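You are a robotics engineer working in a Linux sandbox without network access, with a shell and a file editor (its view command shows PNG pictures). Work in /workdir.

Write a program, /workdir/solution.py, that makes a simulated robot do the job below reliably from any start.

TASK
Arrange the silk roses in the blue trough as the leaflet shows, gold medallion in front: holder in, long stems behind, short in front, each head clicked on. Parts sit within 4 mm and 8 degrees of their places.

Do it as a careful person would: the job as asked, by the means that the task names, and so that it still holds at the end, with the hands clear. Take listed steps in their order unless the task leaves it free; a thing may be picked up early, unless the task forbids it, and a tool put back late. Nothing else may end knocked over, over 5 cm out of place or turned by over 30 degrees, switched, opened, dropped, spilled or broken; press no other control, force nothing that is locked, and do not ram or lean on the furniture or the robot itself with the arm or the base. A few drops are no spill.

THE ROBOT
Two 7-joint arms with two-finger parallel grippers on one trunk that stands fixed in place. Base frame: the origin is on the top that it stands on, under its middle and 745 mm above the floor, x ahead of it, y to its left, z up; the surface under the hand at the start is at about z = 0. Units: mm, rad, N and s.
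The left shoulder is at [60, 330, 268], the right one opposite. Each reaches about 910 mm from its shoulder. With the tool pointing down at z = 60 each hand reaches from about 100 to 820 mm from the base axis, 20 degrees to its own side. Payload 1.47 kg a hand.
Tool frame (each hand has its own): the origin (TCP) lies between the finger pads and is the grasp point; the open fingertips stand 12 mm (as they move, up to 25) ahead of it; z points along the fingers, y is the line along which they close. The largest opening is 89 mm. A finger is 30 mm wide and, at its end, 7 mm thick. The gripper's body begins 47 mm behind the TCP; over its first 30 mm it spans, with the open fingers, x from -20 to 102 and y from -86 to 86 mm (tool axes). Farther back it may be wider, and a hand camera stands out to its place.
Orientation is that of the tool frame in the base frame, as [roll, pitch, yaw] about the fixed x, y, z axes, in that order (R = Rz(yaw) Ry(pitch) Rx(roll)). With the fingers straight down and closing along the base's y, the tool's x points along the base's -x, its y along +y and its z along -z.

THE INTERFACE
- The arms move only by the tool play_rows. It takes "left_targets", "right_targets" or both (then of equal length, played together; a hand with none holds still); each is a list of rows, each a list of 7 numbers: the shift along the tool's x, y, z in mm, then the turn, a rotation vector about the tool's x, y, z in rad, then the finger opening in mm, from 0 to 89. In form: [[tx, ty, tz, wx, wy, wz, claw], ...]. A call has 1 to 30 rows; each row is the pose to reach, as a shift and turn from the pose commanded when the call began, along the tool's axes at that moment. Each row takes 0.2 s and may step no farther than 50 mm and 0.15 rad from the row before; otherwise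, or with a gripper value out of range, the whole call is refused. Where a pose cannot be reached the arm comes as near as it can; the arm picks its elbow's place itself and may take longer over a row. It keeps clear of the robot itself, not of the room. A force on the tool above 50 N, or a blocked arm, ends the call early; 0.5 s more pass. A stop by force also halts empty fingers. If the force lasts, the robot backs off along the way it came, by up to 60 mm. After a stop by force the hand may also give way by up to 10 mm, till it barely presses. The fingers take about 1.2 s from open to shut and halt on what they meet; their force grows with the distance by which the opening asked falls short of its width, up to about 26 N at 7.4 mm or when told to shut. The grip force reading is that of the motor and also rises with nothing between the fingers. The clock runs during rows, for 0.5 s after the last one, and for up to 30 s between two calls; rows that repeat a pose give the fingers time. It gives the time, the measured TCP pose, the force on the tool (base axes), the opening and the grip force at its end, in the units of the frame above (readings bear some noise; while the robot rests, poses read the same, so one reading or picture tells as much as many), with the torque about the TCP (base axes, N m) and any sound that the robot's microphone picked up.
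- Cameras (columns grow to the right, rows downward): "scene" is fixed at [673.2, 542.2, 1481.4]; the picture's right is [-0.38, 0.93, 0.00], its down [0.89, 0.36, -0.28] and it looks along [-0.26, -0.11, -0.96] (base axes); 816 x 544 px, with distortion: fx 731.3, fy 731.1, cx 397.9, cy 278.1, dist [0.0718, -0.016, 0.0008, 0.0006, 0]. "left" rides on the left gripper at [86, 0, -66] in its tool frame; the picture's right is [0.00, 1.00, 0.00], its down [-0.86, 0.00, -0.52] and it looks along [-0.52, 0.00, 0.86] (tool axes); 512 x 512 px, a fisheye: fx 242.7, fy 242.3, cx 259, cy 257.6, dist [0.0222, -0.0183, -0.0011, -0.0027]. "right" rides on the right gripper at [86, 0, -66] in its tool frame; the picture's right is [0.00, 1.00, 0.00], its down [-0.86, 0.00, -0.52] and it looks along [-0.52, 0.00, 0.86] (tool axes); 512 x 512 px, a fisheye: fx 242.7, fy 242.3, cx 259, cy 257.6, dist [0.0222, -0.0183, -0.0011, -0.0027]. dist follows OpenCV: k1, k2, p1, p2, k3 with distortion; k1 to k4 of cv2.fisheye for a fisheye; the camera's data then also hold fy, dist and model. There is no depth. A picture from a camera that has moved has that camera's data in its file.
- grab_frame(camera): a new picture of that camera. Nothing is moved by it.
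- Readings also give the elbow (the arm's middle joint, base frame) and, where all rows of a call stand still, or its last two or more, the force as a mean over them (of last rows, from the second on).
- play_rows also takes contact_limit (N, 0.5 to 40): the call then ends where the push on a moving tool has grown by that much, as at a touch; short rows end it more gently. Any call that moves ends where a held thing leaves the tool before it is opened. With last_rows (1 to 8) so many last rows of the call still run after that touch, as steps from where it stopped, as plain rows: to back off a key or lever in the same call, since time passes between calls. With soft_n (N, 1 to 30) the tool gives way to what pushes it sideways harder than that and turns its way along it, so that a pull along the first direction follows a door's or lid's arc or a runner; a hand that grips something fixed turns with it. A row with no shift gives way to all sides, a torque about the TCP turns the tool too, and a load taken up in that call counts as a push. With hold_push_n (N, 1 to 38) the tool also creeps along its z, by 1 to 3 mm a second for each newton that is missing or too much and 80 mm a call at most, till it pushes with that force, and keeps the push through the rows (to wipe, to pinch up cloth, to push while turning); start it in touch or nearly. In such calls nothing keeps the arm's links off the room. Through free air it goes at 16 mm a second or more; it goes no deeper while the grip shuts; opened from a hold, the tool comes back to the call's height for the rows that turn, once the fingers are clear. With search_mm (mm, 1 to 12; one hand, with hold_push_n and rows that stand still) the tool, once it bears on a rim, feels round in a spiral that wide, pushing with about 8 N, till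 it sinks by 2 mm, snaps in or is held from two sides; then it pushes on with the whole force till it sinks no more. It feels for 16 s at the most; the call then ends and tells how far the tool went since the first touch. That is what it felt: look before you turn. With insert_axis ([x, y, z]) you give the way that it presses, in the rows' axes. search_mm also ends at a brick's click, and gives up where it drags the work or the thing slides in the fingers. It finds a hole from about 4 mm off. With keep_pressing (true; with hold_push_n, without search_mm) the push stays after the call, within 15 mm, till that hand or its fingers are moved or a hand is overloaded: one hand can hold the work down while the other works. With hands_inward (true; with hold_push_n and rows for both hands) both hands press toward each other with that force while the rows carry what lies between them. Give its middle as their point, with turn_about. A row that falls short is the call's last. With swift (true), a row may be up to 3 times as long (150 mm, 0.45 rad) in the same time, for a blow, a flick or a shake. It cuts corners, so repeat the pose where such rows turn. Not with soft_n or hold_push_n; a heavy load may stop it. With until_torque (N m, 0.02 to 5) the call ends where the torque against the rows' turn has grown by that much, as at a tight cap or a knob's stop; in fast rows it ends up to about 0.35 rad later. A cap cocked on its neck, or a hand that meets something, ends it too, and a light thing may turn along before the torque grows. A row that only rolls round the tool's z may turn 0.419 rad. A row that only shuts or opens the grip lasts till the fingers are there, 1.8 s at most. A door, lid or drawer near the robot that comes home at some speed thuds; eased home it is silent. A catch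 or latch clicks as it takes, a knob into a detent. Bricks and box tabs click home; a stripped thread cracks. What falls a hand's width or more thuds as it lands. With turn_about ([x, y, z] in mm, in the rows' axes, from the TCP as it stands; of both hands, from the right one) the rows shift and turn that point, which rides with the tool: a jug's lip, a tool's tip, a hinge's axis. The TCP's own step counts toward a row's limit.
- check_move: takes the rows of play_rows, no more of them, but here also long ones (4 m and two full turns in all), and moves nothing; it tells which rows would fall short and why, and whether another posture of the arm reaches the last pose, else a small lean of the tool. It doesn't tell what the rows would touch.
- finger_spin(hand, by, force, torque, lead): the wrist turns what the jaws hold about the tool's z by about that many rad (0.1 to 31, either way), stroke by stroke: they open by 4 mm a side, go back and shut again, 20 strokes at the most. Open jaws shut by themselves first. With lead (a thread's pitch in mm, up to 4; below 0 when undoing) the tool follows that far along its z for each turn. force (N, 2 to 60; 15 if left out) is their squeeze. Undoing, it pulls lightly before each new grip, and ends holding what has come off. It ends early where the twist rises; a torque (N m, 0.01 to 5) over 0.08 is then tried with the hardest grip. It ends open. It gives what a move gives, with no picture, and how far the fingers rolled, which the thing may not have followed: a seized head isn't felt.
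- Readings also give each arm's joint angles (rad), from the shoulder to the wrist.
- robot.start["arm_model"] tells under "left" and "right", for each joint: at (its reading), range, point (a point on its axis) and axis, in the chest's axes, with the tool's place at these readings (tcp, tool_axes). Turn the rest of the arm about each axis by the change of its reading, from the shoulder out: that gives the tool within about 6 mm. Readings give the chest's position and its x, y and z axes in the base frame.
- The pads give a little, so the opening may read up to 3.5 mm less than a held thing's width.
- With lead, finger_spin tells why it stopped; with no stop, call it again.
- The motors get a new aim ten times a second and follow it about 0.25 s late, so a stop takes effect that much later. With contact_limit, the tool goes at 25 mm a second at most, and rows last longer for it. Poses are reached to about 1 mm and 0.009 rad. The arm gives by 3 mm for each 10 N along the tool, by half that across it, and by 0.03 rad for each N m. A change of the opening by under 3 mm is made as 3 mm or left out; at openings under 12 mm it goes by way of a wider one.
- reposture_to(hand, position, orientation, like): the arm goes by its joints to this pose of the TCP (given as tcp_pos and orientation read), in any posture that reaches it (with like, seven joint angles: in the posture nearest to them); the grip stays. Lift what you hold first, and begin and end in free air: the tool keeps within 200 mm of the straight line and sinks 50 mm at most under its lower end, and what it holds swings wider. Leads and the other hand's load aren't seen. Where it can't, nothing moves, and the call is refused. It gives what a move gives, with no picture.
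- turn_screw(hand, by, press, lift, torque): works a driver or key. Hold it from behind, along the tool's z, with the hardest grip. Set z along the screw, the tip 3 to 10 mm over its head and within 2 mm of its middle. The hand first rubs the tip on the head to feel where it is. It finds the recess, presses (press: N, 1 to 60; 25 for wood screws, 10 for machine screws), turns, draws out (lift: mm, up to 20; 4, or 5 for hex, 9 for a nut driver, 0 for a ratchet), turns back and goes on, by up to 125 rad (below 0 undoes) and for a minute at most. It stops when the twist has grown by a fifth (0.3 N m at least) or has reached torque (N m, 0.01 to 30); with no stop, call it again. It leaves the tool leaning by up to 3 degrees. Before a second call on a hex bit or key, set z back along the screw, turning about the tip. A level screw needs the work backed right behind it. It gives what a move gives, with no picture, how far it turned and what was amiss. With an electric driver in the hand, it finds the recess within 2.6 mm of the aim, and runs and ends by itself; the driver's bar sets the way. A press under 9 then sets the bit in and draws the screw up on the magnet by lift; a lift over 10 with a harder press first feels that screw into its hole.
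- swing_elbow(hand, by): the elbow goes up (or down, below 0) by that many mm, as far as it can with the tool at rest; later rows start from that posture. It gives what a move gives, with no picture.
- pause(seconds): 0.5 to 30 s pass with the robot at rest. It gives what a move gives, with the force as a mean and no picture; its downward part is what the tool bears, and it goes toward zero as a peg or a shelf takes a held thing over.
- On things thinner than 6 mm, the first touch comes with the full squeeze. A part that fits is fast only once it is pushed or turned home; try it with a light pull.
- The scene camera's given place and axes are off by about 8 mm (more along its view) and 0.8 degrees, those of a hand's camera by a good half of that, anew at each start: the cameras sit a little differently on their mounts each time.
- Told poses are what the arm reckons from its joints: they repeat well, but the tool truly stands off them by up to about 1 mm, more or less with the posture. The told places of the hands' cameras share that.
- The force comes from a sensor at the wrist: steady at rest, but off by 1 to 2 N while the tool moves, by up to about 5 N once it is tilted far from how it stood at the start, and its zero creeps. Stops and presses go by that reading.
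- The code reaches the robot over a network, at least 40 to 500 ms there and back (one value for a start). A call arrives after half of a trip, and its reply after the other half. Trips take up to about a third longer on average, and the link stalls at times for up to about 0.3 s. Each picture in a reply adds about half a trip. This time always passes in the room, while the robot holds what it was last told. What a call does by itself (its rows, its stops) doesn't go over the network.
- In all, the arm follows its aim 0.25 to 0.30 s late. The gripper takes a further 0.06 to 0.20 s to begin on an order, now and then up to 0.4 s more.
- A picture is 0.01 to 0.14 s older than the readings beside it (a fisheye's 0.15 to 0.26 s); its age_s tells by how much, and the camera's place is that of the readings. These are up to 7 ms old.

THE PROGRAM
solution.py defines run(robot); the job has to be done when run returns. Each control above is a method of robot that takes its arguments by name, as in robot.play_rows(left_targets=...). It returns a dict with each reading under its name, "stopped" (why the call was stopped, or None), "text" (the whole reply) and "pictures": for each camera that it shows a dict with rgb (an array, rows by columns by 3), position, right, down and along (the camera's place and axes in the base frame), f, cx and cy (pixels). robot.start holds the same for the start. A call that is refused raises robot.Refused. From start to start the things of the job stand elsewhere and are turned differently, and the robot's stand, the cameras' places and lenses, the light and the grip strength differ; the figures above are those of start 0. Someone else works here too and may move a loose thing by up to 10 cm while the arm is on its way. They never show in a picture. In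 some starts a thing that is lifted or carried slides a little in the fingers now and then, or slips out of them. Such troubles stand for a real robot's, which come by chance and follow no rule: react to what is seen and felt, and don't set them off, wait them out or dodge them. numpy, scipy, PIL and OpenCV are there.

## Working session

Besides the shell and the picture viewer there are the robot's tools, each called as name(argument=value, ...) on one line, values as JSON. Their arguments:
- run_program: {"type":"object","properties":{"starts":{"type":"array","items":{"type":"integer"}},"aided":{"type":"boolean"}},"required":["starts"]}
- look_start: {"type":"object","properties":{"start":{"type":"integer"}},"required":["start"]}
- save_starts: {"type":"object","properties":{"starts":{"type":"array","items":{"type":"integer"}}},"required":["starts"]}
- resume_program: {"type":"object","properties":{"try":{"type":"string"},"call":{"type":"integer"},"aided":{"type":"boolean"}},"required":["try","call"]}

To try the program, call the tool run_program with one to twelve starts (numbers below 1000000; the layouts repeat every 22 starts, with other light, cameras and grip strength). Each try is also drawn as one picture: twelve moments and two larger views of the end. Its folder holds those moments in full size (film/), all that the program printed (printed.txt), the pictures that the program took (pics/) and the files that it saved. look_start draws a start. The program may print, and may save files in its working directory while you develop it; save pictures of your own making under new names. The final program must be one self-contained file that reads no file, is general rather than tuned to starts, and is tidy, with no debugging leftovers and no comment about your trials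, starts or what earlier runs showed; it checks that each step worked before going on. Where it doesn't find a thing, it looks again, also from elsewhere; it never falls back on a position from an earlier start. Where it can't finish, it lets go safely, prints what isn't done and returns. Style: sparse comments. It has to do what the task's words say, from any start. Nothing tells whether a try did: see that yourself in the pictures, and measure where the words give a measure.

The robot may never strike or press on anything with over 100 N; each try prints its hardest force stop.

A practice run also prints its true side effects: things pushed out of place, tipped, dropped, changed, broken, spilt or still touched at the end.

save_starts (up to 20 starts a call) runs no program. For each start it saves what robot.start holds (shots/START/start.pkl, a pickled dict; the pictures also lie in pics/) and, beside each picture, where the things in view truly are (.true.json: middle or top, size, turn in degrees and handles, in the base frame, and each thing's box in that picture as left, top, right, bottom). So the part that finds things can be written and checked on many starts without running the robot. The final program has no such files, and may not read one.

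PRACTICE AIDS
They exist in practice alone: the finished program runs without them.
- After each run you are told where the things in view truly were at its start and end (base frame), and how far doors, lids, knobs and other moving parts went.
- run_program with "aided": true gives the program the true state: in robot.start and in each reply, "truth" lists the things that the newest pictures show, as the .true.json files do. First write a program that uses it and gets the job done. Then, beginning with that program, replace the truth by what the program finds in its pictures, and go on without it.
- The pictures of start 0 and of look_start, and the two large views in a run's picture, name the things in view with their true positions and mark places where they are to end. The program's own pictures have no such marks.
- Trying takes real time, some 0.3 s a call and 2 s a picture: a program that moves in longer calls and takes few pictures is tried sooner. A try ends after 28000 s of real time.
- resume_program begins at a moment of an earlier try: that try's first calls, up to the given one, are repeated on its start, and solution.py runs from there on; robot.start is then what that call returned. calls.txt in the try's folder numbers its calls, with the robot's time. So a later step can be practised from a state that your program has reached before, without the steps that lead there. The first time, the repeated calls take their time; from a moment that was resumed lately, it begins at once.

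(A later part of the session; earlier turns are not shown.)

```bash
cd /workdir; sed -n '421,$p' dev/job.py
```

```text
            self.rise(228)
            self.hover(at(self.holder.p, 228), self.lengthwise(self.holder))
        raise Trouble("the holder doesn't go into the trough")

    def check_holder(self):
        self.arm.grip(89)
        for turn in (0, 1, -1):
            self.approach(lambda: self.hover(at(self.trough.p, 215), self.lengthwise(self.trough) + turn, 40))
            match = match_holes(self.view, TOP, 0.025)
            if match and span(match[0].p, self.trough.p) < 6:
                return
        raise Trouble("the holder doesn't sit in the trough")

    # Stems

    def pick_stem(self, stem, hole):
        arm, length = self.arm, LENGTH[stem.kind]
        goal, foot = self.place(hole), stem.p[2]
        self.rise()
        facing = stem.yaw + PI * (way(stem.yaw) @ way(self.board.yaw + 1) < 0)
        self.hover(at(stem.p, 230), facing + np.array([0.8, 0.8 + PI, -0.8, PI - 0.8]))
        arm.grip(24)
        views = [self.look()]
        stem = self.study(views, stem)

        def merit(a):
            pick, put = down(stem.yaw + a), down(self.trough.yaw + a)
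            return (not self.clear(at(stem.p, foot + GRASP[stem.kind]), pick),
                    not (self.reaches(at(goal, 310), put) and self.reaches(at(stem.p, 230), pick)))

        heading = stem.yaw + min((ASKEW, PI - ASKEW, -ASKEW, PI + ASKEW), key=merit)
        self.hover(at(stem.p, 230), [heading])
        self.ease(at(stem.p, foot + length + 42), down(heading), step=15)
        views.append(self.look())
        seen = self.study(views, stem)
        if span(seen.p, stem.p) > 4 or seen.kind != stem.kind:
            raise Trouble("the stem has moved")
        heading += wrap(seen.yaw - stem.yaw, PI)
        self.ease(at(seen.p, seen.p[2] + length + 30), down(heading))
        self.ease(at(seen.p, seen.p[2] + GRASP[stem.kind]), down(heading))
        self.take(Thing(seen.kind, seen.p, seen.R), 8)
        self.sockets.append(Thing("socket", at(seen.p, BOARD)))
        self.lift(GRASP[stem.kind] + 160)

    def study(self, views, stem):
        """A standing stem's length, place and heading, from close by."""
        guesses = [Thing(kind, stem.p, spin(stem.yaw + turn), stem.sunk) for kind in LENGTH for turn in (0, PI)]
        doubt = (4, 4, 0.5 * len(views) - 0.5, 0, 0, 0.3)
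        seen = max((fit(views, "stem", guess, doubt) for guess in guesses), key=lambda seen: seen.gain)
        if seen.share < 0.75:
            raise Trouble("the stem isn't where it was")
        return seen

    def spot_hole(self, view, hole):
        spots = [spot for spot in view.hit(view.holes(), TOP) if span(spot, self.place(hole)) < 7]
        return spots[0] if spots else self.place(hole)

    def pinch(self):
        """Where the pads hold the stem, in the tool's axes."""
        return self.held.point([0, 0, (15 * UP - self.held.p) @ self.held.R[:, 2]])

    def sight(self, view, cover, doubt, blurs):
        """Measure the held stem in a view. Its turn about the upright is left as it was."""
        arm = self.arm
        self.holding()
        view.hide([part for thing in self.placed() for part in thing.parts()], 2)
        view.hide([arm.p + box((-16, 16), (-9, 9), (-25, 28)) @ arm.R.T], 1)
        stem, pivot = self.held.on(arm), arm.p + arm.R @ self.pinch()
        axes = np.column_stack([np.cross(stem.R[:, 2], arm.R[:, 1]), arm.R[:, 1], -stem.R[:, 2]])
        seen = fit([view], cover, stem, doubt, axes, pivot, blurs)
        self.held = Thing(stem.kind, seen.p, seen.R @ spin(stem.yaw - seen.yaw)).seen_from(arm)

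    def gauge(self):
        """Measure a stem that is held aslant. Its grip stays trusted unless it has clearly turned in the fingers."""
        arm, gripped, pinch = self.arm, self.held, self.pinch()
        for aside in (30, -60, 90, -120, 0):
            view, = without([self.look()], [*self.loose, *self.placed(), self.trough])
            foot = gripped.on(arm).point(box(*[np.arange(-8, 9, 2)] * 2, (-10, 0, 15)))
            if np.isfinite(view.sample(view.light, foot)).all() or not aside:
                break
            arm.shift(aside * arm.R[:, 1], step=20)
        self.sight(view, "stem", (3, 0.5, 4, 0.05, 0.15, 0.5), (3, 1))
        ray, across = self.held.p - LENS, np.cross(self.held.R[:, 2], [0, 1, 0])
        self.firm = self.firm and abs(across @ gripped.R[:, 2]) < 0.08
        if self.firm:
            self.held = gripped
            self.sight(view, "stem", (0, 0.5, 3, 0.05, 0, 0.5), (3, 1))
        else:
            self.held = self.held.moved(ray * ((pinch - self.held.p) @ across) / (ray @ across))

    def aim(self, target, limit=3):
        """Bring the held thing to target, closing the gap that the first move leaves."""
        p, R = self.tool_pose(target)
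        for _ in range(3):
            moved = self.arm.move(p, R, step=8, settle=1, contact_limit=limit)
            if not moved or span(self.held.on(self.arm).p, target.p) < 0.25:
                break

    def peck(self, hole, goal, yaw, rings):
        """Try the held stem at goal and round about it till it sinks in, and let go. False if it doesn't."""
        arm, kind = self.arm, self.held.kind
        level, touched = TOP + 7, False
        for offset in [np.zeros(3)] + around(0.9, rings):
            self.aim(Thing(kind, at(goal + spin(arm.yaw) @ offset, level), spin(yaw)))
            arm.shift((TOP - 8 - level) * UP, step=2, contact_limit=2.5)
            if not arm.stopped:
                arm.shift((FLOOR - 7 - self.held.on(arm).p[2]) * UP, step=5, contact_limit=4)
            self.holding()
            foot = self.held.on(arm).p
            if foot[2] < TOP - 12:
                # The holder has some play in the trough; the stem draws it to the middle.
                arm.shift(self.place(hole) - goal, contact_limit=5)
                self.release(24)
                stem = Thing(kind, at(self.place(hole), FLOOR), spin(yaw), TOP - FLOOR)
                self.stems[hole] = stem.seen_from(self.trough)
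                return True
            if not touched or foot[2] > TOP + 0.5:
                # The touch tells how far along the stem, or else along the line of sight, the foot is.
                ray, touched = self.held.R[:, 2] if self.firm else self.held.p - LENS, True
                foot = self.held.p + ray * (TOP - foot[2]) / (arm.R @ ray)[2]
                self.held = Thing(kind, foot, turning(self.held.R[:, 2], self.pinch() - foot) @ self.held.R)
            level = self.held.on(arm).p[2] + 2.5
            arm.shift(2.5 * UP)
        return False

    def put_stem(self, hole, turn=0):
        """Put the held stem into a hole, its leaves turned by so much from the trough's length."""
        def over(goal, z):
            return self.tool_pose(Thing(self.held.kind, at(goal, z), self.trough.R @ spin(turn)))

        self.approach(lambda: self.fly(over(self.place(hole), 200)))
        goal, aslant = self.spot_hole(self.view, hole), self.held.R[2, 2] > -0.95
        for rings in (1, 2, 3):
            self.firm = aslant and rings == 1
            if aslant:
                self.ease(*over(goal, 200), step=12)
                self.gauge()
            for _ in range(2):
                self.ease(*over(goal, TOP + 28), step=12)
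                before, view = self.held, self.look()
                goal = self.spot_hole(view, hole)
                if not aslant:
                    view.hide([goal + ring(5, 0)], 1)
                    self.sight(view, "stem on holder", (0.5, 0.4, 2, 0.012, 0.03, 0.2), (2, 1))
                if np.linalg.norm(before.p - self.held.p) < 2:
                    break
            if self.peck(hole, goal, self.trough.yaw + turn, rings):
                return
        raise Trouble("the stem doesn't go into its hole")

    def measure(self, view, hole, *turns):
        """The stem in a hole as a view shows it, tried with these turns; None if it isn't seen there."""
        stem = self.stems[hole].on(self.trough)
        things = [thing for thing in self.placed() if span(thing.p, stem.p) > 10] + self.in_hand()
        view.hide([part for thing in things for part in thing.parts()], 2)
        guesses = [stem.moved(0, spin(turn), stem.p) for turn in turns]
        seen = max((fit([view], "stem on holder", guess, (2, 2, 0, 0, 0, 0.3)) for guess in guesses),
                   key=lambda seen: seen.gain)
        return seen if seen.share > 0.5 and span(seen.p, stem.p) < 9 else None

    def check_stem(self, hole):
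        """Look down on a stem in its hole, and turn it if its leaves don't run along the trough."""
        arm = self.arm
        for turns in (3, 2, 1, 0):
            self.rise(225)
            self.hover(at(self.place(hole), 225), arm.yaw + np.array([0, 0.3, -0.3, PI]), LENS[0])
            stem = self.measure(self.look(), hole, 0, PI / 3, -PI / 3)
            if stem is None:
                del self.stems[hole]
                raise Trouble("the stem isn't in its hole")
            self.stems[hole] = stem.seen_from(self.trough)
            error = wrap(self.trough.yaw - stem.yaw, PI)
            if not turns or abs(error) < 0.075:
                return
            above, headings = at(stem.p, 225), self.lengthwise(self.trough) - np.sign(error) * ASKEW - error
            self.hover(above, sorted(headings, key=lambda a: max(self.strain(above, a), self.strain(above, a + error))))
            self.ease(at(stem.p, FLOOR + GRASP[stem.kind]))
            arm.grip(0)
            arm.move(arm.p, down(arm.yaw + error), contact_limit=6)
            arm.grip(24)

    def study_fallen(self, stem):
        grid = Grid(Thing("board", at(stem.middle(), 0)), 200, 200, 2)
        found = find_fallen(self.inspect(stem), grid, self.trough, self.loose + self.placed(), [stem.kind], [stem])
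        if not found or found[0].share < 0.65:
            raise Trouble("the stem isn't where it was")
        return found[0]

    def grip_fallen(self, stem):
        p, R = self.reach_down(stem_grips(stem), 26)
        height = p[2] + 26 * R[2, 2] - 15 * abs(R[2, 0]) - BOARD
        self.arm.move(p - (height + 3 if 6 < height < 18 else 9) * UP, R, step=2, contact_limit=3)
        if self.arm.p[2] > p[2] - 1.5:
            raise Trouble("the fingers don't get down beside the stem")
        self.take(stem, 8)
        self.gripped = []
        self.lift(CRUISE + 30)

    def stand_up(self, stem, hole):
        """Take a fallen stem aslant, if need be after moving it to a free place, and put it in with a tilted hand."""
        for _ in range(3):
            self.arm.grip(16)
            self.grip_fallen(self.study_fallen(stem))
            if self.held.R[2, 2] < -0.7:
                for turn in sorted(np.arange(16) * PI / 8, key=lambda a: abs(wrap(a, PI))):
                    upright = Thing(stem.kind, at(self.place(hole), FLOOR), self.trough.R @ spin(turn))
                    if self.room(*self.tool_pose(upright)):
                        self.put_stem(hole, turn)
                        self.rise()
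                        self.arm.wrist = -1
                        return self.hover(at(upright.p, CRUISE), self.lengthwise(self.trough), LENS[0])
                raise Trouble("there is no room for the hand at the hole")
            stem = self.lay_down()
        raise Trouble("the stem can't be taken so that it will stand up")

    def tries(self, thing):
        return sum(span(thing.middle(), p) < 20 for p in self.chosen)

    def choose(self, kind):
        """The next thing of a kind: what lies on the trough comes first, what lies or has failed before comes last."""
        if not any(thing.kind == kind for thing in self.loose):
            self.take_stock()
        things = [thing for thing in self.loose if thing.kind == kind]
        if not things:
            raise Trouble("none is seen")
        thing = min(things, key=lambda thing: (
            not within(self.trough, thing.middle(), 0), self.tries(thing), thing.lean > 0.1,
            span(thing.p, self.trough.p)))
        self.chosen.append(thing.middle())
        self.loose.remove(thing)
        return thing

    def plant(self, hole):
        stem = self.choose(STEMS[hole])
        if stem.lean > 0.1 or within(self.trough, stem.p, 15) or self.tries(stem) > 2:
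            self.upset = True
            self.stand_up(stem, hole)
        else:
            self.pick_stem(stem, hole)
            self.put_stem(hole)
        self.check_stem(hole)

    def take_stock(self):
        self.arm.grip(89)
        views, grid, self.loose = self.survey(), Grid(self.board, 760, 300, 2), []
        for colour in sorted(set(HEADS.values())):
            wanted = sum(HEADS[hole] == colour and hole not in self.heads for hole in HEADS)
            heads = find_heads(views, grid, self.trough, colour)
            if len(heads) < wanted:
                heads += [head for head in sorted(find_heads(views, grid, self.trough, colour, True), key=self.tries)
                          if all(span(head.p, other.p) > 40 for other in heads)]
            self.loose += heads[:wanted]
        self.loose += find_standing(views, self.grid, self.trough)
        known = self.loose + self.placed()
        missing = [kind for kind in LENGTH for _ in range(3 - sum(thing.kind == kind for thing in known))]
        if missing:
            self.loose += find_fallen(views, self.grid, self.trough, known, sorted(set(missing)))[:len(missing)]

    # Heads

    def pick_head(self, head, hole):
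        def merit(a):
            pick, put = down(head.yaw + a), down(self.trough.yaw + a)
            return (not self.clear(head.p + 5 * UP, pick), not self.reaches(at(head.p, 240), pick),
                    not self.reaches(at(self.place(hole), CRUISE), put))

        self.rise()
        self.arm.claw = 70
        heading = head.yaw + min(FLATS, key=merit)
        self.hover(at(head.p, CRUISE), [heading])
        for z in (140, 100):
            self.ease(at(head.p, z), down(heading), step=20)
            view, before = self.look(), head
            head = fit([view], head.kind, head, (9, 9, 0, 0, 0, 0), blurs=(5, 2, 1))
            if head.share < 0.8 or shade(view, head) != head.kind:
                raise Trouble("the head isn't where it was")
        if span(before.p, head.p) > 4:
            raise Trouble("the head has moved")
        self.ease(head.p + 5 * UP, down(heading))
        self.take(head, 48)
        if head.p[2] > 46:
            self.sockets.append(Thing("pin", at(head.p, BOARD)))
        self.lift()

    def fetch_head(self, head, hole):
        """Take a head that may have fallen. It is set down as upright as the wrist allows, till it stands."""
        for _ in range(6):
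            self.arm.grip(66)
            head = fit_head(without(self.inspect(head), [*self.loose, *self.placed(), self.trough]), head)
            if head.share < 0.6:
                raise Trouble("the head isn't where it was")
            if head.lean < 0.1:
                return self.pick_head(Thing(head.kind, head.p, self.board.R), hole)
            self.ease(*self.reach_down(head_grips(head), -60), step=3)
            self.take(head, 48)
            self.gripped = []
            self.lift()
            head = self.lay_down()
        raise Trouble("the head doesn't stand up")

    def put_head(self, hole):
        arm, kind = self.arm, self.held.kind
        seat = FLOOR + LENGTH[STEMS[hole]] + 21
        turns = np.array([a for a in (self.held.yaw, self.held.yaw + PI, *FLATS) if abs(wrap(a, PI)) < 0.8])
        self.approach(lambda: self.hover(at(self.stems[hole].on(self.trough).p, CRUISE), self.trough.yaw + turns))
        goal, R = (self.measure(self.view, hole, 0) or self.stems[hole].on(self.trough)).p, arm.R.copy()
        upright = lambda p, z: Thing(kind, at(p, z), down(bearing(R[:, 0])) @ self.held.R)
        outward = at(goal - arm.chain.shoulder, 0) / span(goal, arm.chain.shoulder)
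        self.ease(*self.tool_pose(upright(goal, seat + 22)), step=12)
        level, highest = seat + 18, seat + 8
        for offset in around(1.7, 1) + around(1.7, 3):
            self.aim(upright(goal + R @ offset, level))
            arm.shift((seat - 6 - level) * UP, step=2.5, contact_limit=3)
            self.holding()
            z = self.held.on(arm).p[2]
            highest = max(highest, z)
            if z < highest - 2:
                arm.shift(-14 * (UP + 0.3 * outward), step=1.5, contact_limit=19)
                if "snap" in arm.text:
                    arm.move(*self.tool_pose(upright(self.place(hole), self.held.on(arm).p[2] + 0.5)), contact_limit=8)
                    self.release(62)
                    self.heads[hole] = Thing(kind, at(self.place(hole), seat + 2.5)).seen_from(self.trough)
                    return
            level = highest + 3
            arm.shift((level - self.held.on(arm).p[2]) * UP)
        raise Trouble("the head doesn't click on")

    def spot_head(self, views, hole):
        head = self.heads[hole].on(self.trough)
        others = [self.heads[other].on(self.trough) for other in self.heads if other != hole]
        seen = fit(without(views, others), head.kind, head, (4, 4, 0, 0, 0, 0))
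        if seen.share < 0.6 or span(seen.p, head.p) > 10:
            del self.heads[hole]
            raise Trouble(f"the {head.kind} head isn't on its stem")
        return seen

    def crown(self, hole):
        (self.fetch_head if self.upset else self.pick_head)(self.choose(HEADS[hole]), hole)
        self.put_head(hole)
        self.rise(self.arm.p[2] + 55)
        self.spot_head([self.look()], hole)

    def straighten(self):
        """Look the roses over from two sides, and draw those that lean upright with the fingertips."""
        arm = self.arm
        for rounds in (3, 2, 1, 0):
            self.rise(330)
            arm.grip(0)
            views = []
            for heading in self.nearer_first(self.lengthwise(self.trough)):
                self.hover(at(self.trough.p, 330), heading + np.array([0, 0.4, -0.4]), LENS[0])
                views.append(self.look())
            heads = {hole: self.spot_head(views, hole) for hole in list(self.heads)}
            offsets = {hole: at(head.p - self.place(hole), 0) for hole, head in heads.items()}
            common = np.clip(np.median([np.zeros(3), *offsets.values()], 0), -1.5, 1.5)
            leaning = [hole for hole, offset in offsets.items()
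                       if max(span(offset, common), np.linalg.norm(offset) - 1) > (3.2 if rounds else 4)]
            if not leaning:
                return
            for hole in leaning if rounds else []:
                top = heads[hole].p + 35.5 * UP
                self.ease(at(top, CRUISE), step=20)
                self.ease(top + 8 * UP)
                arm.shift(-14 * UP, step=1, contact_limit=1.5)
                arm.shift(common - offsets[hole] - UP, step=1.5)
                self.rise(gently=10)
        raise Trouble("a rose still leans")

    # The whole job

    def attempt(self, name, step, done=lambda: False, tries=4):
        for _ in range(tries):
            try:
                step()
                return True
            except self.troubles as trouble:
                print(f"{name}: {trouble}")
                self.recover()
                self.loose, self.arm.wrist, self.upset = [], -1, True
                if done():
                    return True
        return False

    def recover(self):
        for let_go in (self.set_down, self.set_down, self.lower):
            try:
                if self.held:
                    let_go()
                return self.rise()
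            except self.troubles as trouble:
                print(f"letting go: {trouble}")

    def recheck(self, hole):
        self.rise()
        self.arm.grip(24)
        self.hover(at(self.place(hole), CRUISE), self.nearer_first(self.lengthwise(self.trough)), LENS[0])
        self.check_stem(hole)

    def plant_all(self):
        for tries in (6, 4):
            for hole, kind in STEMS.items():
                if hole not in self.stems:
                    self.attempt(f"{kind} stem", lambda: self.plant(hole), lambda: hole in self.stems, tries)
            for hole in list(self.stems) if self.upset else []:
                self.attempt("checking a stem", lambda: self.recheck(hole), lambda: hole not in self.stems, 2)
            self.upset = False

    def crown_all(self):
        self.loose = []
        for last, (hole, colour) in itertools.product((False, True), HEADS.items()):
            # A back head waits for the one before it, as it would be in the fingers' way.
            if hole in self.stems and hole not in self.heads and (last or hole % 2 == 0 or hole - 1 in self.heads):
                self.attempt(f"{colour} head", lambda: self.crown(hole))
        if not self.attempt("looking the roses over", self.straighten, tries=2):
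            print("not done: the roses may lean")

    def park_right(self):
        right = Arm(self.robot, "right")
        if right.p[1] > -250:
            right.move(at(right.p, max(right.p[2], 330)))
            right.move(np.array([480, -380, 380]), down(PI / 2), step=40)

    def run(self):
        self.park_right()
        if (self.attempt("finding the trough", self.prepare) and self.attempt("holder", self.put_holder)
                and self.attempt("holder's seat", self.check_holder)):
            self.plant_all()
            self.crown_all()
        else:
            print("not done: holder")
        for wanted, done, name in ((STEMS, self.stems, "stem"), (HEADS, self.heads, "head")):
            for hole in sorted(set(wanted) - set(done)):
                print(f"not done: {wanted[hole]} {name} in place {hole}")
        self.rise(330)


def run(robot):
    Job(robot).run()
```

run_program(starts=[2200,2201,2202,2203,2204,2205,2206,2207,2208,2209,2210])

```text
start 2200: the program ran to its end; ended at 776 s after 445 calls; force stops 0; side effects: none; picture: runs/086_start2200/film.png
truly, at the start (base frame, mm): blue flower trough middle [280.0, 357.0, 47.0], turned 123.0 degrees; green stem holder middle [439.0, 349.0, 43.0], turned 93.0 degrees; long rose stem middle [286.0, 11.0, 73.0], turned -177.0 degrees; long rose stem middle [282.0, 86.0, 73.0], turned -177.0 degrees; long rose stem middle [279.0, 161.0, 73.0], turned -177.0 degrees; short rose stem middle [416.0, 17.0, 56.0], turned -177.0 degrees; short rose stem middle [412.0, 92.0, 56.0], turned -177.0 degrees; short rose stem middle [408.0, 167.0, 56.0], turned -177.0 degrees; white silk rose middle [386.0, 604.0, 42.0], turned 93.0 degrees; red silk rose middle [270.0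, 516.0, 42.0], turned 93.0 degrees; white silk rose middle [262.0, 679.0, 42.0], turned 93.0 degrees; pink silk rose middle [390.0, 522.0, 42.0], turned 93.0 degrees; yellow silk rose middle [382.0, 686.0, 42.0], turned 93.0 degrees; pink silk rose middle [266.0, 598.0, 42.0], turned 93.0 degrees; rose leaflet middle [-14.0, 673.0, 133.0], turned 87.0 degrees
truly, at the end (base frame, mm): blue flower trough middle [280.0, 357.0, 47.0], turned 123.0 degrees; green stem holder middle [278.0, 357.0, 70.0], turned 123.0 degrees; long rose stem middle [290.0, 287.0, 108.0], turned 122.0 degrees; long rose stem middle [219.0, 398.0, 108.0], turned 121.0 degrees; long rose stem middle [254.0, 342.0, 108.0], turned 123.0 degrees; short rose stem middle [336.0, 317.0, 91.0], turned 123.0 degrees; short rose stem middle [266.0, 428.0, 91.0], turned 123.0 degrees; short rose stem middle [301.0, 373.0, 91.0], turned 122.0 degrees; white silk rose middle [290.0, 287.0, 185.0], turned 122.0 degrees; red silk rose middle [254.0, 342.0, 185.0], turned 125.0 degrees; white silk rose middle [219.0, 398.0, 185.0], turned 124.0 degrees; pink silk rose middle [336.0, 317.0, 150.0], turned 122.0 degrees; yellow silk rose middle [301.0, 373.0, 150.0], turned 122.0 degrees; pink silk rose middle [266.0, 428.0, 150.0], turned 124.0 degrees; brown work board middle [339.0, 344.0, 16.0], turned 93.0 degrees; rose leaflet middle [-14.0, 673.0, 133.0], turned 87.0 degrees

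start 2201: the program ran to its end; ended at 880 s after 443 calls; force stops 0; side effects: none; picture: runs/086_start2201/film.png
truly, at the start (base frame, mm): blue flower trough middle [305.0, 272.0, 47.0], turned 88.0 degrees; green stem holder middle [434.0, 298.0, 43.0], turned -93.0 degrees; long rose stem middle [267.0, -57.0, 73.0], turned 178.0 degrees; long rose stem middle [270.0, 18.0, 73.0], turned 178.0 degrees; long rose stem middle [273.0, 93.0, 73.0], turned 178.0 degrees; short rose stem middle [397.0, -62.0, 56.0], turned 178.0 degrees; short rose stem middle [400.0, 13.0, 56.0], turned 178.0 degrees; short rose stem middle [403.0, 88.0, 56.0], turned 178.0 degrees; white silk rose middle [421.0, 524.0, 42.0], turned 88.0 degrees; red silk rose middle [298.0, 447.0, 42.0], turned 88.0 degrees; white silk rose middle [305.0, 611.0, 42.0], turned 88.0 degrees; pink silk rose middle [418.0, 442.0, 42.0], turned 88.0 degrees; yellow silk rose middle [424.0, 606.0, 42.0], turned 88.0 degrees; pink silk rose middle [301.0, 529.0, 42.0], turned 88.0 degrees; brown work board middle [350.0, 270.0, 16.0], turned 88.0 degrees
truly, at the end (base frame, mm): blue flower trough middle [305.0, 272.0, 47.0], turned 88.0 degrees; green stem holder middle [305.0, 272.0, 70.0], turned -93.0 degrees; long rose stem middle [274.0, 208.0, 108.0], turned 86.0 degrees; long rose stem middle [280.0, 340.0, 108.0], turned 87.0 degrees; short rose stem middle [329.0, 205.0, 91.0], turned 87.0 degrees; short rose stem middle [336.0, 337.0, 91.0], turned 87.0 degrees; short rose stem middle [333.0, 270.0, 91.0], turned 87.0 degrees; white silk rose middle [274.0, 208.0, 185.0], turned 88.0 degrees; red silk rose middle [276.0, 273.0, 185.0], turned 88.0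 degrees; white silk rose middle [281.0, 340.0, 185.0], turned 88.0 degrees; pink silk rose middle [329.0, 205.0, 150.0], turned 88.0 degrees; yellow silk rose middle [333.0, 270.0, 150.0], turned 88.0 degrees; pink silk rose middle [336.0, 337.0, 150.0], turned 88.0 degrees; brown work board middle [350.0, 270.0, 16.0], turned 88.0 degrees

start 2202: the program ran to its end; ended at 717 s after 461 calls; force stops 0; side effects: none; picture: runs/086_start2202/film.png
truly, at the start (base frame, mm): blue flower trough middle [305.0, 311.0, 47.0], turned 89.0 degrees; green stem holder middle [450.0, 308.0, 43.0], turned 89.0 degrees; long rose stem middle [272.0, -18.0, 73.0], turned 179.0 degrees; long rose stem middle [274.0, 57.0, 73.0], turned 179.0 degrees; long rose stem middle [276.0, 132.0, 73.0], turned 179.0 degrees; short rose stem middle [402.0, -21.0, 56.0], turned 179.0 degrees; short rose stem middle [404.0, 54.0, 56.0], turned 179.0 degrees; short rose stem middle [406.0, 129.0, 56.0], turned 179.0 degrees; white silk rose middle [416.0, 566.0, 42.0], turned 89.0 degrees; red silk rose middle [295.0, 487.0, 42.0], turned 89.0 degrees; white silk rose middle [299.0, 651.0, 42.0], turned 89.0 degrees; pink silk rose middle [414.0, 484.0, 42.0], turned 89.0 degrees; yellow silk rose middle [419.0, 648.0, 42.0], turned 89.0 degrees; pink silk rose middle [297.0, 569.0, 42.0], turned 89.0 degrees; rose leaflet middle [-19.0, 661.0, 133.0], turned 79.0 degrees; brown work board middle [350.0, 310.0, 16.0], turned 89.0 degrees
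truly, at the end (base frame, mm): blue flower trough middle [305.0, 311.0, 47.0], turned 89.0 degrees; green stem holder middle [307.0, 313.0, 70.0], turned 89.0 degrees; long rose stem middle [278.0, 248.0, 108.0], turned 89.0 degrees; long rose stem middle [281.0, 381.0, 108.0], turned 88.0 degrees; long rose stem middle [280.0, 314.0, 108.0], turned 87.0 degrees; short rose stem middle [334.0, 247.0, 91.0], turned 89.0 degrees; short rose stem middle [338.0, 379.0, 91.0], turned 89.0 degrees; short rose stem middle [335.0, 313.0, 91.0], turned 88.0 degrees; white silk rose middle [278.0, 248.0, 185.0], turned 88.0 degrees; red silk rose middle [280.0, 314.0, 185.0], turned 87.0 degrees; white silk rose middle [281.0, 381.0, 185.0], turned 87.0 degrees; pink silk rose middle [334.0, 247.0, 150.0], turned 87.0 degrees; yellow silk rose middle [335.0, 313.0, 150.0], turned 87.0 degrees; pink silk rose middle [338.0, 379.0, 150.0], turned 87.0 degrees; brown work board middle [350.0, 310.0, 16.0], turned 89.0 degrees

start 2203: the program ran to its end; ended at 700 s after 424 calls; force stops 0; side effects: none; picture: runs/086_start2203/film.png
truly, at the start (base frame, mm): blue flower trough middle [307.0, 272.0, 47.0], turned 89.0 degrees; green stem holder middle [452.0, 270.0, 43.0], turned 89.0 degrees; long rose stem middle [278.0, -58.0, 73.0], turned 179.0 degrees; long rose stem middle [279.0, 17.0, 73.0], turned 179.0 degrees; long rose stem middle [280.0, 92.0, 73.0], turned 179.0 degrees; short rose stem middle [408.0, -59.0, 56.0], turned 179.0 degrees; short rose stem middle [409.0, 16.0, 56.0], turned 179.0 degrees; short rose stem middle [410.0, 91.0, 56.0], turned 179.0 degrees; white silk rose middle [414.0, 528.0, 42.0], turned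 89.0 degrees; red silk rose middle [293.0, 447.0, 42.0], turned 89.0 degrees; white silk rose middle [295.0, 611.0, 42.0], turned 89.0 degrees; pink silk rose middle [413.0, 446.0, 42.0], turned 89.0 degrees; yellow silk rose middle [415.0, 610.0, 42.0], turned 89.0 degrees; pink silk rose middle [294.0, 529.0, 42.0], turned 89.0 degrees; brown work board middle [352.0, 271.0, 16.0], turned 89.0 degrees
truly, at the end (base frame, mm): blue flower trough middle [307.0, 272.0, 47.0], turned 89.0 degrees; green stem holder middle [306.0, 272.0, 70.0], turned 90.0 degrees; long rose stem middle [278.0, 206.0, 108.0], turned 89.0 degrees; long rose stem middle [279.0, 338.0, 108.0], turned 90.0 degrees; long rose stem middle [279.0, 273.0, 108.0], turned 90.0 degrees; short rose stem middle [333.0, 207.0, 91.0], turned 89.0 degrees; short rose stem middle [335.0, 338.0, 91.0], turned 90.0 degrees; white silk rose middle [278.0, 206.0, 185.0], turned 90.0 degrees; red silk rose middle [279.0, 273.0, 185.0], turned 90.0 degrees; white silk rose middle [279.0, 338.0, 185.0], turned 90.0 degrees; pink silk rose middle [333.0, 207.0, 150.0], turned 90.0 degrees; yellow silk rose middle [334.0, 272.0, 150.0], turned 89.0 degrees; pink silk rose middle [335.0, 338.0, 150.0], turned 91.0 degrees; brown work board middle [352.0, 271.0, 16.0], turned 89.0 degrees

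start 2204: the program ran to its end; ended at 677 s after 442 calls; force stops 0; side effects: none; picture: runs/086_start2204/film.png
truly, at the start (base frame, mm): blue flower trough middle [257.0, 279.0, 47.0], turned 91.0 degrees; green stem holder middle [402.0, 281.0, 43.0], turned 91.0 degrees; long rose stem middle [236.0, -51.0, 73.0], turned -179.0 degrees; long rose stem middle [235.0, 24.0, 73.0], turned -179.0 degrees; long rose stem middle [234.0, 99.0, 73.0], turned -179.0 degrees; short rose stem middle [366.0, -50.0, 56.0], turned -179.0 degrees; short rose stem middle [365.0, 25.0, 56.0], turned -179.0 degrees; short rose stem middle [364.0, 100.0, 56.0], turned -179.0 degrees; white silk rose middle [360.0, 537.0, 42.0], turned 91.0 degrees; red silk rose middle [241.0, 454.0, 42.0], turned 91.0 degrees; white silk rose middle [239.0, 618.0, 42.0], turned 91.0 degrees; pink silk rose middle [361.0, 455.0, 42.0], turned 91.0 degrees; yellow silk rose middle [359.0, 619.0, 42.0], turned 91.0 degrees; pink silk rose middle [240.0, 536.0, 42.0], turned 91.0 degrees; rose leaflet middle [-23.0, 679.0, 133.0], turned 84.0 degrees; brown work board middle [302.0, 280.0, 16.0], turned 91.0 degrees
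truly, at the end (base frame, mm): blue flower trough middle [257.0, 279.0, 47.0], turned 91.0 degrees; green stem holder middle [258.0, 280.0, 70.0], turned 91.0 degrees; long rose stem middle [230.0, 213.0, 108.0], turned 90.0 degrees; long rose stem middle [229.0, 345.0, 108.0], turned 91.0 degrees; long rose stem middle [231.0, 279.0, 108.0], turned 90.0 degrees; short rose stem middle [287.0, 215.0, 91.0], turned 91.0 degrees; short rose stem middle [285.0, 346.0, 91.0], turned 91.0 degrees; short rose stem middle [287.0, 281.0, 91.0], turned 91.0 degrees; white silk rose middle [231.0, 213.0, 185.0], turned 90.0 degrees; red silk rose middle [231.0, 279.0, 185.0], turned 90.0 degrees; white silk rose middle [229.0, 345.0, 185.0], turned 89.0 degrees; pink silk rose middle [287.0, 215.0, 150.0], turned 91.0 degrees; yellow silk rose middle [287.0, 281.0, 150.0], turned 91.0 degrees; pink silk rose middle [285.0, 346.0, 150.0], turned 91.0 degrees; brown work board middle [302.0, 280.0, 16.0], turned 91.0 degrees

start 2205: the program ran to its end; ended at 773 s after 427 calls; force stops 0; side effects: none; picture: runs/086_start2205/film.png
truly, at the start (base frame, mm): blue flower trough middle [303.0, 328.0, 47.0], turned 86.0 degrees; green stem holder middle [448.0, 319.0, 43.0], turned 86.0 degrees; long rose stem middle [257.0, 0.0, 73.0], turned 176.0 degrees; long rose stem middle [261.0, 75.0, 73.0], turned 176.0 degrees; long rose stem middle [266.0, 150.0, 73.0], turned 176.0 degrees; short rose stem middle [386.0, -8.0, 56.0], turned 176.0 degrees; short rose stem middle [391.0, 67.0, 56.0], turned 176.0 degrees; short rose stem middle [396.0, 142.0, 56.0], turned 176.0 degrees; white silk rose middle [425.0, 578.0, 42.0], turned 86.0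 degrees; red silk rose middle [299.0, 504.0, 42.0], turned 86.0 degrees; white silk rose middle [310.0, 667.0, 42.0], turned 86.0 degrees; pink silk rose middle [419.0, 496.0, 42.0], turned 86.0 degrees; yellow silk rose middle [430.0, 660.0, 42.0], turned 86.0 degrees; pink silk rose middle [305.0, 586.0, 42.0], turned 86.0 degrees; brown work board middle [348.0, 325.0, 16.0], turned 86.0 degrees
truly, at the end (base frame, mm): blue flower trough middle [303.0, 328.0, 47.0], turned 86.0 degrees; green stem holder middle [303.0, 328.0, 70.0], turned 86.0 degrees; long rose stem middle [270.0, 264.0, 108.0], turned 85.0 degrees; long rose stem middle [281.0, 396.0, 108.0], turned 87.0 degrees; long rose stem middle [276.0, 331.0, 108.0], turned 86.0 degrees; short rose stem middle [327.0, 261.0, 91.0], turned 85.0 degrees; short rose stem middle [335.0, 392.0, 91.0], turned 85.0 degrees; short rose stem middle [332.0, 326.0, 91.0], turned 85.0 degrees; white silk rose middle [270.0, 264.0, 185.0], turned 84.0 degrees; red silk rose middle [276.0, 331.0, 185.0], turned 85.0 degrees; white silk rose middle [281.0, 396.0, 185.0], turned 86.0 degrees; pink silk rose middle [327.0, 261.0, 150.0], turned 85.0 degrees; yellow silk rose middle [332.0, 326.0, 150.0], turned 85.0 degrees; pink silk rose middle [335.0, 392.0, 150.0], turned 84.0 degrees; brown work board middle [348.0, 325.0, 16.0], turned 86.0 degrees

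start 2206: the program ran to its end; ended at 685 s after 413 calls; force stops 0; side effects: none; picture: runs/086_start2206/film.png
truly, at the start (base frame, mm): blue flower trough middle [304.0, 350.0, 47.0], turned 93.0 degrees; green stem holder middle [446.0, 337.0, 43.0], turned 89.0 degrees; long rose stem middle [270.0, 11.0, 73.0], turned 179.0 degrees; long rose stem middle [271.0, 86.0, 73.0], turned 179.0 degrees; long rose stem middle [273.0, 161.0, 73.0], turned 179.0 degrees; short rose stem middle [400.0, 8.0, 56.0], turned 179.0 degrees; short rose stem middle [401.0, 83.0, 56.0], turned 179.0 degrees; short rose stem middle [403.0, 158.0, 56.0], turned 179.0 degrees; white silk rose middle [412.0, 595.0, 42.0], turned 89.0 degrees; red silk rose middle [290.0, 515.0, 42.0], turned 89.0 degrees; white silk rose middle [293.0, 679.0, 42.0], turned 89.0 degrees; pink silk rose middle [410.0, 513.0, 42.0], turned 89.0 degrees; yellow silk rose middle [413.0, 677.0, 42.0], turned 89.0 degrees; pink silk rose middle [292.0, 597.0, 42.0], turned 89.0 degrees; rose leaflet middle [-43.0, 611.0, 133.0], turned 91.0 degrees; brown work board middle [346.0, 339.0, 16.0], turned 89.0 degrees
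truly, at the end (base frame, mm): blue flower trough middle [304.0, 350.0, 47.0], turned 93.0 degrees; green stem holder middle [302.0, 350.0, 70.0], turned 93.0 degrees; long rose stem middle [277.0, 282.0, 108.0], turned 93.0 degrees; long rose stem middle [271.0, 414.0, 108.0], turned 92.0 degrees; long rose stem middle [274.0, 348.0, 108.0], turned 92.0 degrees; short rose stem middle [334.0, 286.0, 91.0], turned 92.0 degrees; short rose stem middle [326.0, 418.0, 91.0], turned 92.0 degrees; short rose stem middle [329.0, 351.0, 91.0], turned 92.0 degrees; white silk rose middle [277.0, 282.0, 185.0], turned 93.0 degrees; red silk rose middle [274.0, 348.0, 185.0], turned 92.0 degrees; white silk rose middle [271.0, 415.0, 185.0], turned 93.0 degrees; pink silk rose middle [334.0, 286.0, 150.0], turned 92.0 degrees; yellow silk rose middle [329.0, 351.0, 150.0], turned 92.0 degrees; pink silk rose middle [326.0, 418.0, 150.0], turned 92.0 degrees; brown work board middle [347.0, 339.0, 16.0], turned 89.0 degrees

start 2207: the program ran to its end; ended at 834 s after 448 calls; force stops 0; side effects: none; picture: runs/086_start2207/film.png
truly, at the start (base frame, mm): blue flower trough middle [309.0, 347.0, 47.0], turned 92.0 degrees; green stem holder middle [455.0, 376.0, 43.0], turned -105.0 degrees; long rose stem middle [296.0, 16.0, 73.0], turned -178.0 degrees; long rose stem middle [293.0, 91.0, 73.0], turned -178.0 degrees; long rose stem middle [290.0, 166.0, 73.0], turned -178.0 degrees; short rose stem middle [426.0, 21.0, 56.0], turned -178.0 degrees; short rose stem middle [423.0, 96.0, 56.0], turned -178.0 degrees; short rose stem middle [420.0, 171.0, 56.0], turned -178.0 degrees; white silk rose middle [405.0, 608.0, 42.0],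 turned 92.0 degrees; red silk rose middle [288.0, 521.0, 42.0], turned 92.0 degrees; white silk rose middle [283.0, 685.0, 42.0], turned 92.0 degrees; pink silk rose middle [408.0, 526.0, 42.0], turned 92.0 degrees; yellow silk rose middle [403.0, 689.0, 42.0], turned 92.0 degrees; pink silk rose middle [285.0, 603.0, 42.0], turned 92.0 degrees; brown work board middle [354.0, 349.0, 16.0], turned 92.0 degrees
truly, at the end (base frame, mm): blue flower trough middle [309.0, 347.0, 47.0], turned 92.0 degrees; green stem holder middle [310.0, 347.0, 70.0], turned -89.0 degrees; long rose stem middle [282.0, 281.0, 108.0], turned 89.0 degrees; long rose stem middle [281.0, 413.0, 108.0], turned 92.0 degrees; long rose stem middle [282.0, 347.0, 108.0], turned 91.0 degrees; short rose stem middle [338.0, 282.0, 91.0], turned 92.0 degrees; short rose stem middle [336.0, 413.0, 91.0], turned 90.0 degrees; short rose stem middle [337.0, 347.0, 91.0], turned 90.0 degrees; white silk rose middle [282.0, 281.0, 185.0], turned 90.0 degrees; red silk rose middle [282.0, 347.0, 185.0], turned 90.0 degrees; white silk rose middle [281.0, 413.0, 185.0], turned 91.0 degrees; pink silk rose middle [338.0, 282.0, 150.0], turned 91.0 degrees; yellow silk rose middle [337.0, 347.0, 150.0], turned 90.0 degrees; pink silk rose middle [336.0, 413.0, 150.0], turned 90.0 degrees; brown work board middle [354.0, 349.0, 16.0], turned 92.0 degrees; rose leaflet middle [43.0, 674.0, 133.0], turned 98.0 degrees

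start 2208: the program ran to its end; ended at 797 s after 469 calls; force stops 0; side effects: none; picture: runs/086_start2208/film.png
truly, at the start (base frame, mm): blue flower trough middle [307.0, 278.0, 47.0], turned 90.0 degrees; green stem holder middle [452.0, 278.0, 43.0], turned 90.0 degrees; long rose stem middle [283.0, -52.0, 73.0], turned -180.0 degrees; long rose stem middle [283.0, 23.0, 73.0], turned -180.0 degrees; long rose stem middle [283.0, 98.0, 73.0], turned -180.0 degrees; short rose stem middle [413.0, -52.0, 56.0], turned -180.0 degrees; short rose stem middle [413.0, 23.0, 56.0], turned -180.0 degrees; short rose stem middle [413.0, 98.0, 56.0], turned -180.0 degrees; white silk rose middle [411.0, 535.0, 42.0], turned 90.0 degrees; red silk rose middle [291.0, 453.0, 42.0], turned 90.0 degrees; white silk rose middle [291.0, 617.0, 42.0], turned 90.0 degrees; pink silk rose middle [411.0, 453.0, 42.0], turned 90.0 degrees; yellow silk rose middle [411.0, 617.0, 42.0], turned 90.0 degrees; pink silk rose middle [291.0, 535.0, 42.0], turned 90.0 degrees; brown work board middle [352.0, 278.0, 16.0], turned 90.0 degrees; rose leaflet middle [23.0, 669.0, 133.0], turned 82.0 degrees
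truly, at the end (base frame, mm): blue flower trough middle [307.0, 278.0, 47.0], turned 90.0 degrees; green stem holder middle [306.0, 278.0, 70.0], turned 91.0 degrees; long rose stem middle [279.0, 212.0, 108.0], turned 91.0 degrees; long rose stem middle [278.0, 343.0, 108.0], turned 89.0 degrees; long rose stem middle [278.0, 278.0, 108.0], turned 90.0 degrees; short rose stem middle [335.0, 213.0, 91.0], turned 90.0 degrees; short rose stem middle [333.0, 345.0, 91.0], turned 90.0 degrees; short rose stem middle [334.0, 278.0, 91.0], turned 91.0 degrees; white silk rose middle [279.0, 212.0, 185.0], turned 92.0 degrees; red silk rose middle [278.0, 278.0, 185.0], turned 91.0 degrees; white silk rose middle [278.0, 343.0, 185.0], turned 91.0 degrees; pink silk rose middle [335.0, 213.0, 150.0], turned 92.0 degrees; yellow silk rose middle [334.0, 278.0, 150.0], turned 91.0 degrees; pink silk rose middle [333.0, 345.0, 150.0], turned 91.0 degrees; brown work board middle [352.0, 278.0, 16.0], turned 90.0 degrees

start 2209: the program ran to its end; ended at 694 s after 439 calls; force stops 0; side effects: none; picture: runs/086_start2209/film.png
truly, at the start (base frame, mm): blue flower trough middle [303.0, 331.0, 47.0], turned 87.0 degrees; green stem holder middle [448.0, 323.0, 43.0], turned 87.0 degrees; long rose stem middle [260.0, 2.0, 73.0], turned 177.0 degrees; long rose stem middle [264.0, 77.0, 73.0], turned 177.0 degrees; long rose stem middle [268.0, 152.0, 73.0], turned 177.0 degrees; short rose stem middle [370.0, -22.0, 56.0], turned -40.0 degrees; short rose stem middle [394.0, 70.0, 56.0], turned 177.0 degrees; short rose stem middle [396.0, 161.0, 56.0], turned 15.0 degrees; white silk rose middle [422.0, 581.0, 42.0], turned 87.0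 degrees; red silk rose middle [298.0, 506.0, 42.0], turned 87.0 degrees; white silk rose middle [307.0, 670.0, 42.0], turned 87.0 degrees; pink silk rose middle [418.0, 500.0, 42.0], turned 87.0 degrees; yellow silk rose middle [427.0, 663.0, 42.0], turned 87.0 degrees; pink silk rose middle [303.0, 588.0, 42.0], turned 87.0 degrees; brown work board middle [348.0, 328.0, 16.0], turned 87.0 degrees
truly, at the end (base frame, mm): blue flower trough middle [303.0, 331.0, 47.0], turned 87.0 degrees; green stem holder middle [304.0, 331.0, 70.0], turned 87.0 degrees; long rose stem middle [272.0, 267.0, 108.0], turned 87.0 degrees; long rose stem middle [279.0, 398.0, 108.0], turned 89.0 degrees; long rose stem middle [277.0, 331.0, 108.0], turned 87.0 degrees; short rose stem middle [329.0, 264.0, 91.0], turned 86.0 degrees; short rose stem middle [336.0, 396.0, 91.0], turned 87.0 degrees; short rose stem middle [332.0, 330.0, 91.0], turned 88.0 degrees; white silk rose middle [272.0, 267.0, 185.0], turned 86.0 degrees; red silk rose middle [277.0, 331.0, 185.0], turned 85.0 degrees; white silk rose middle [279.0, 398.0, 185.0], turned 87.0 degrees; pink silk rose middle [329.0, 264.0, 150.0], turned 87.0 degrees; yellow silk rose middle [332.0, 330.0, 150.0], turned 85.0 degrees; pink silk rose middle [336.0, 396.0, 150.0], turned 87.0 degrees; brown work board middle [348.0, 328.0, 16.0], turned 87.0 degrees

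start 2210: the program ran to its end; ended at 770 s after 507 calls; force stops 0; side effects: none; picture: runs/086_start2210/film.png
truly, at the start (base frame, mm): blue flower trough middle [257.0, 328.0, 47.0], turned -75.0 degrees; green stem holder middle [421.0, 311.0, 43.0], turned 92.0 degrees; long rose stem middle [262.0, -25.0, 73.0], turned -178.0 degrees; long rose stem middle [260.0, 50.0, 73.0], turned -178.0 degrees; long rose stem middle [257.0, 125.0, 73.0], turned -178.0 degrees; short rose stem middle [392.0, -20.0, 56.0], turned -178.0 degrees; short rose stem middle [390.0, 55.0, 56.0], turned -178.0 degrees; short rose stem middle [387.0, 130.0, 56.0], turned -178.0 degrees; white silk rose middle [372.0, 566.0, 42.0], turned 92.0 degrees; red silk rose middle [255.0, 480.0, 42.0], turned 92.0 degrees; white silk rose middle [249.0, 644.0, 42.0], turned 92.0 degrees; pink silk rose middle [374.0, 484.0, 42.0], turned 92.0 degrees; yellow silk rose middle [369.0, 648.0, 42.0], turned 92.0 degrees; pink silk rose middle [252.0, 562.0, 42.0], turned 92.0 degrees; brown work board middle [321.0, 307.0, 16.0], turned 92.0 degrees
truly, at the end (base frame, mm): blue flower trough middle [257.0, 328.0, 47.0], turned -75.0 degrees; green stem holder middle [257.0, 328.0, 70.0], turned 105.0 degrees; long rose stem middle [266.0, 398.0, 108.0], turned -75.0 degrees; long rose stem middle [302.0, 271.0, 108.0], turned -75.0 degrees; long rose stem middle [284.0, 336.0, 108.0], turned -71.0 degrees; short rose stem middle [212.0, 384.0, 91.0], turned -75.0 degrees; short rose stem middle [247.0, 257.0, 91.0], turned -74.0 degrees; short rose stem middle [230.0, 321.0, 91.0], turned -69.0 degrees; white silk rose middle [266.0, 398.0, 185.0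], turned -76.0 degrees; red silk rose middle [284.0, 336.0, 185.0], turned -76.0 degrees; white silk rose middle [302.0, 271.0, 185.0], turned -76.0 degrees; pink silk rose middle [212.0, 384.0, 150.0], turned -76.0 degrees; yellow silk rose middle [230.0, 321.0, 150.0], turned -75.0 degrees; pink silk rose middle [247.0, 257.0, 150.0], turned -75.0 degrees; brown work board middle [321.0, 307.0, 16.0], turned 92.0 degrees
holder: the grip missed (holder)
```

```bash
cd /workdir; ls runs/086_start2210; cat dev/judge.py; for d in runs/086_*; do echo $d $(cat $d/printed.txt); done
```

```text
calls.txt
film
film.png
pics
printed.txt
solution.py
"""Judge the end truth pasted from run_program (stdin) or found in the run folder."""
import sys,re,glob,numpy as np
def judge(name,line):
    T=[(m[1].strip(),np.array([float(x) for x in m[2].split(',')]),float(m[3])) for m in re.finditer(r'([a-z ]+?) middle \[(.*?)\], turned (\S+) degrees',line.split('):',1)[1])]
    tr=[t for t in T if 'trough' in t[0]][0]; a=np.radians(tr[2]); R=np.array([[np.cos(a),np.sin(a)],[-np.sin(a),np.cos(a)]])
    loc=lambda t:R@(t[1][:2]-tr[1][:2]); ok=True; out=[]
    h=[t for t in T if 'holder' in t[0]][0]; d=np.linalg.norm(loc(h)); out.append('holder %.1f z%d'%(d,h[1][2])); ok&=d<=4 and abs(h[1][2]-70)<2
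    for key in ('rose stem','silk'):
        e=[]
        for x in (-66,0,66):
            for y in (28,-28):
                c=[t for t in T if key in t[0] and np.linalg.norm(loc(t)-[x,y])<15]
                if not c: e.append('--'); ok=False; continue
                t=c[0]; z={('rose stem',28):108,('rose stem',-28):91,('silk',28):185,('silk',-28):150}[key,y]
                col={(0,28):'red',(0,-28):'yellow'}.get((x,y),'white' if y>0 else 'pink') if key=='silk' else ('long' if y>0 else 'short')
                dy=(t[2]-tr[2]+90)%180-90; d=np.linalg.norm(loc(t)-[x,y])
                ok&=d<=4 and abs(t[1][2]-z)<=1 and col in t[0] and (key=='silk' or abs(dy)<=8)
                e.append('%.1f'%d+('/y%d'%dy if abs(dy)>4 else '')+('/Z%d'%(t[1][2]-z) if abs(t[1][2]-z)>1 else '')+('' if col in t[0] else '/WRONG'))
        out.append(' '.join(e))
    print(name,'OK ' if ok else 'BAD',' | '.join(out))
for run in sys.argv[1:]:
    for d in sorted(glob.glob(f'runs/{run}*')):
        L=[l for f in glob.glob(d+'/*.txt') for l in open(f) if l.startswith('truly, at the end')]
        if L: judge(d,L[0])
        else: print(d,'no truth text')
if len(sys.argv)==1:
    for k,l in enumerate(sys.stdin):
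        if 'middle' in l: judge(k,l if '):' in l else '):'+l)
runs/086_start2200
runs/086_start2201
runs/086_start2202
runs/086_start2203
runs/086_start2204
runs/086_start2205
runs/086_start2206
runs/086_start2207
runs/086_start2208
runs/086_start2209
runs/086_start2210 holder: the grip missed (holder)
```

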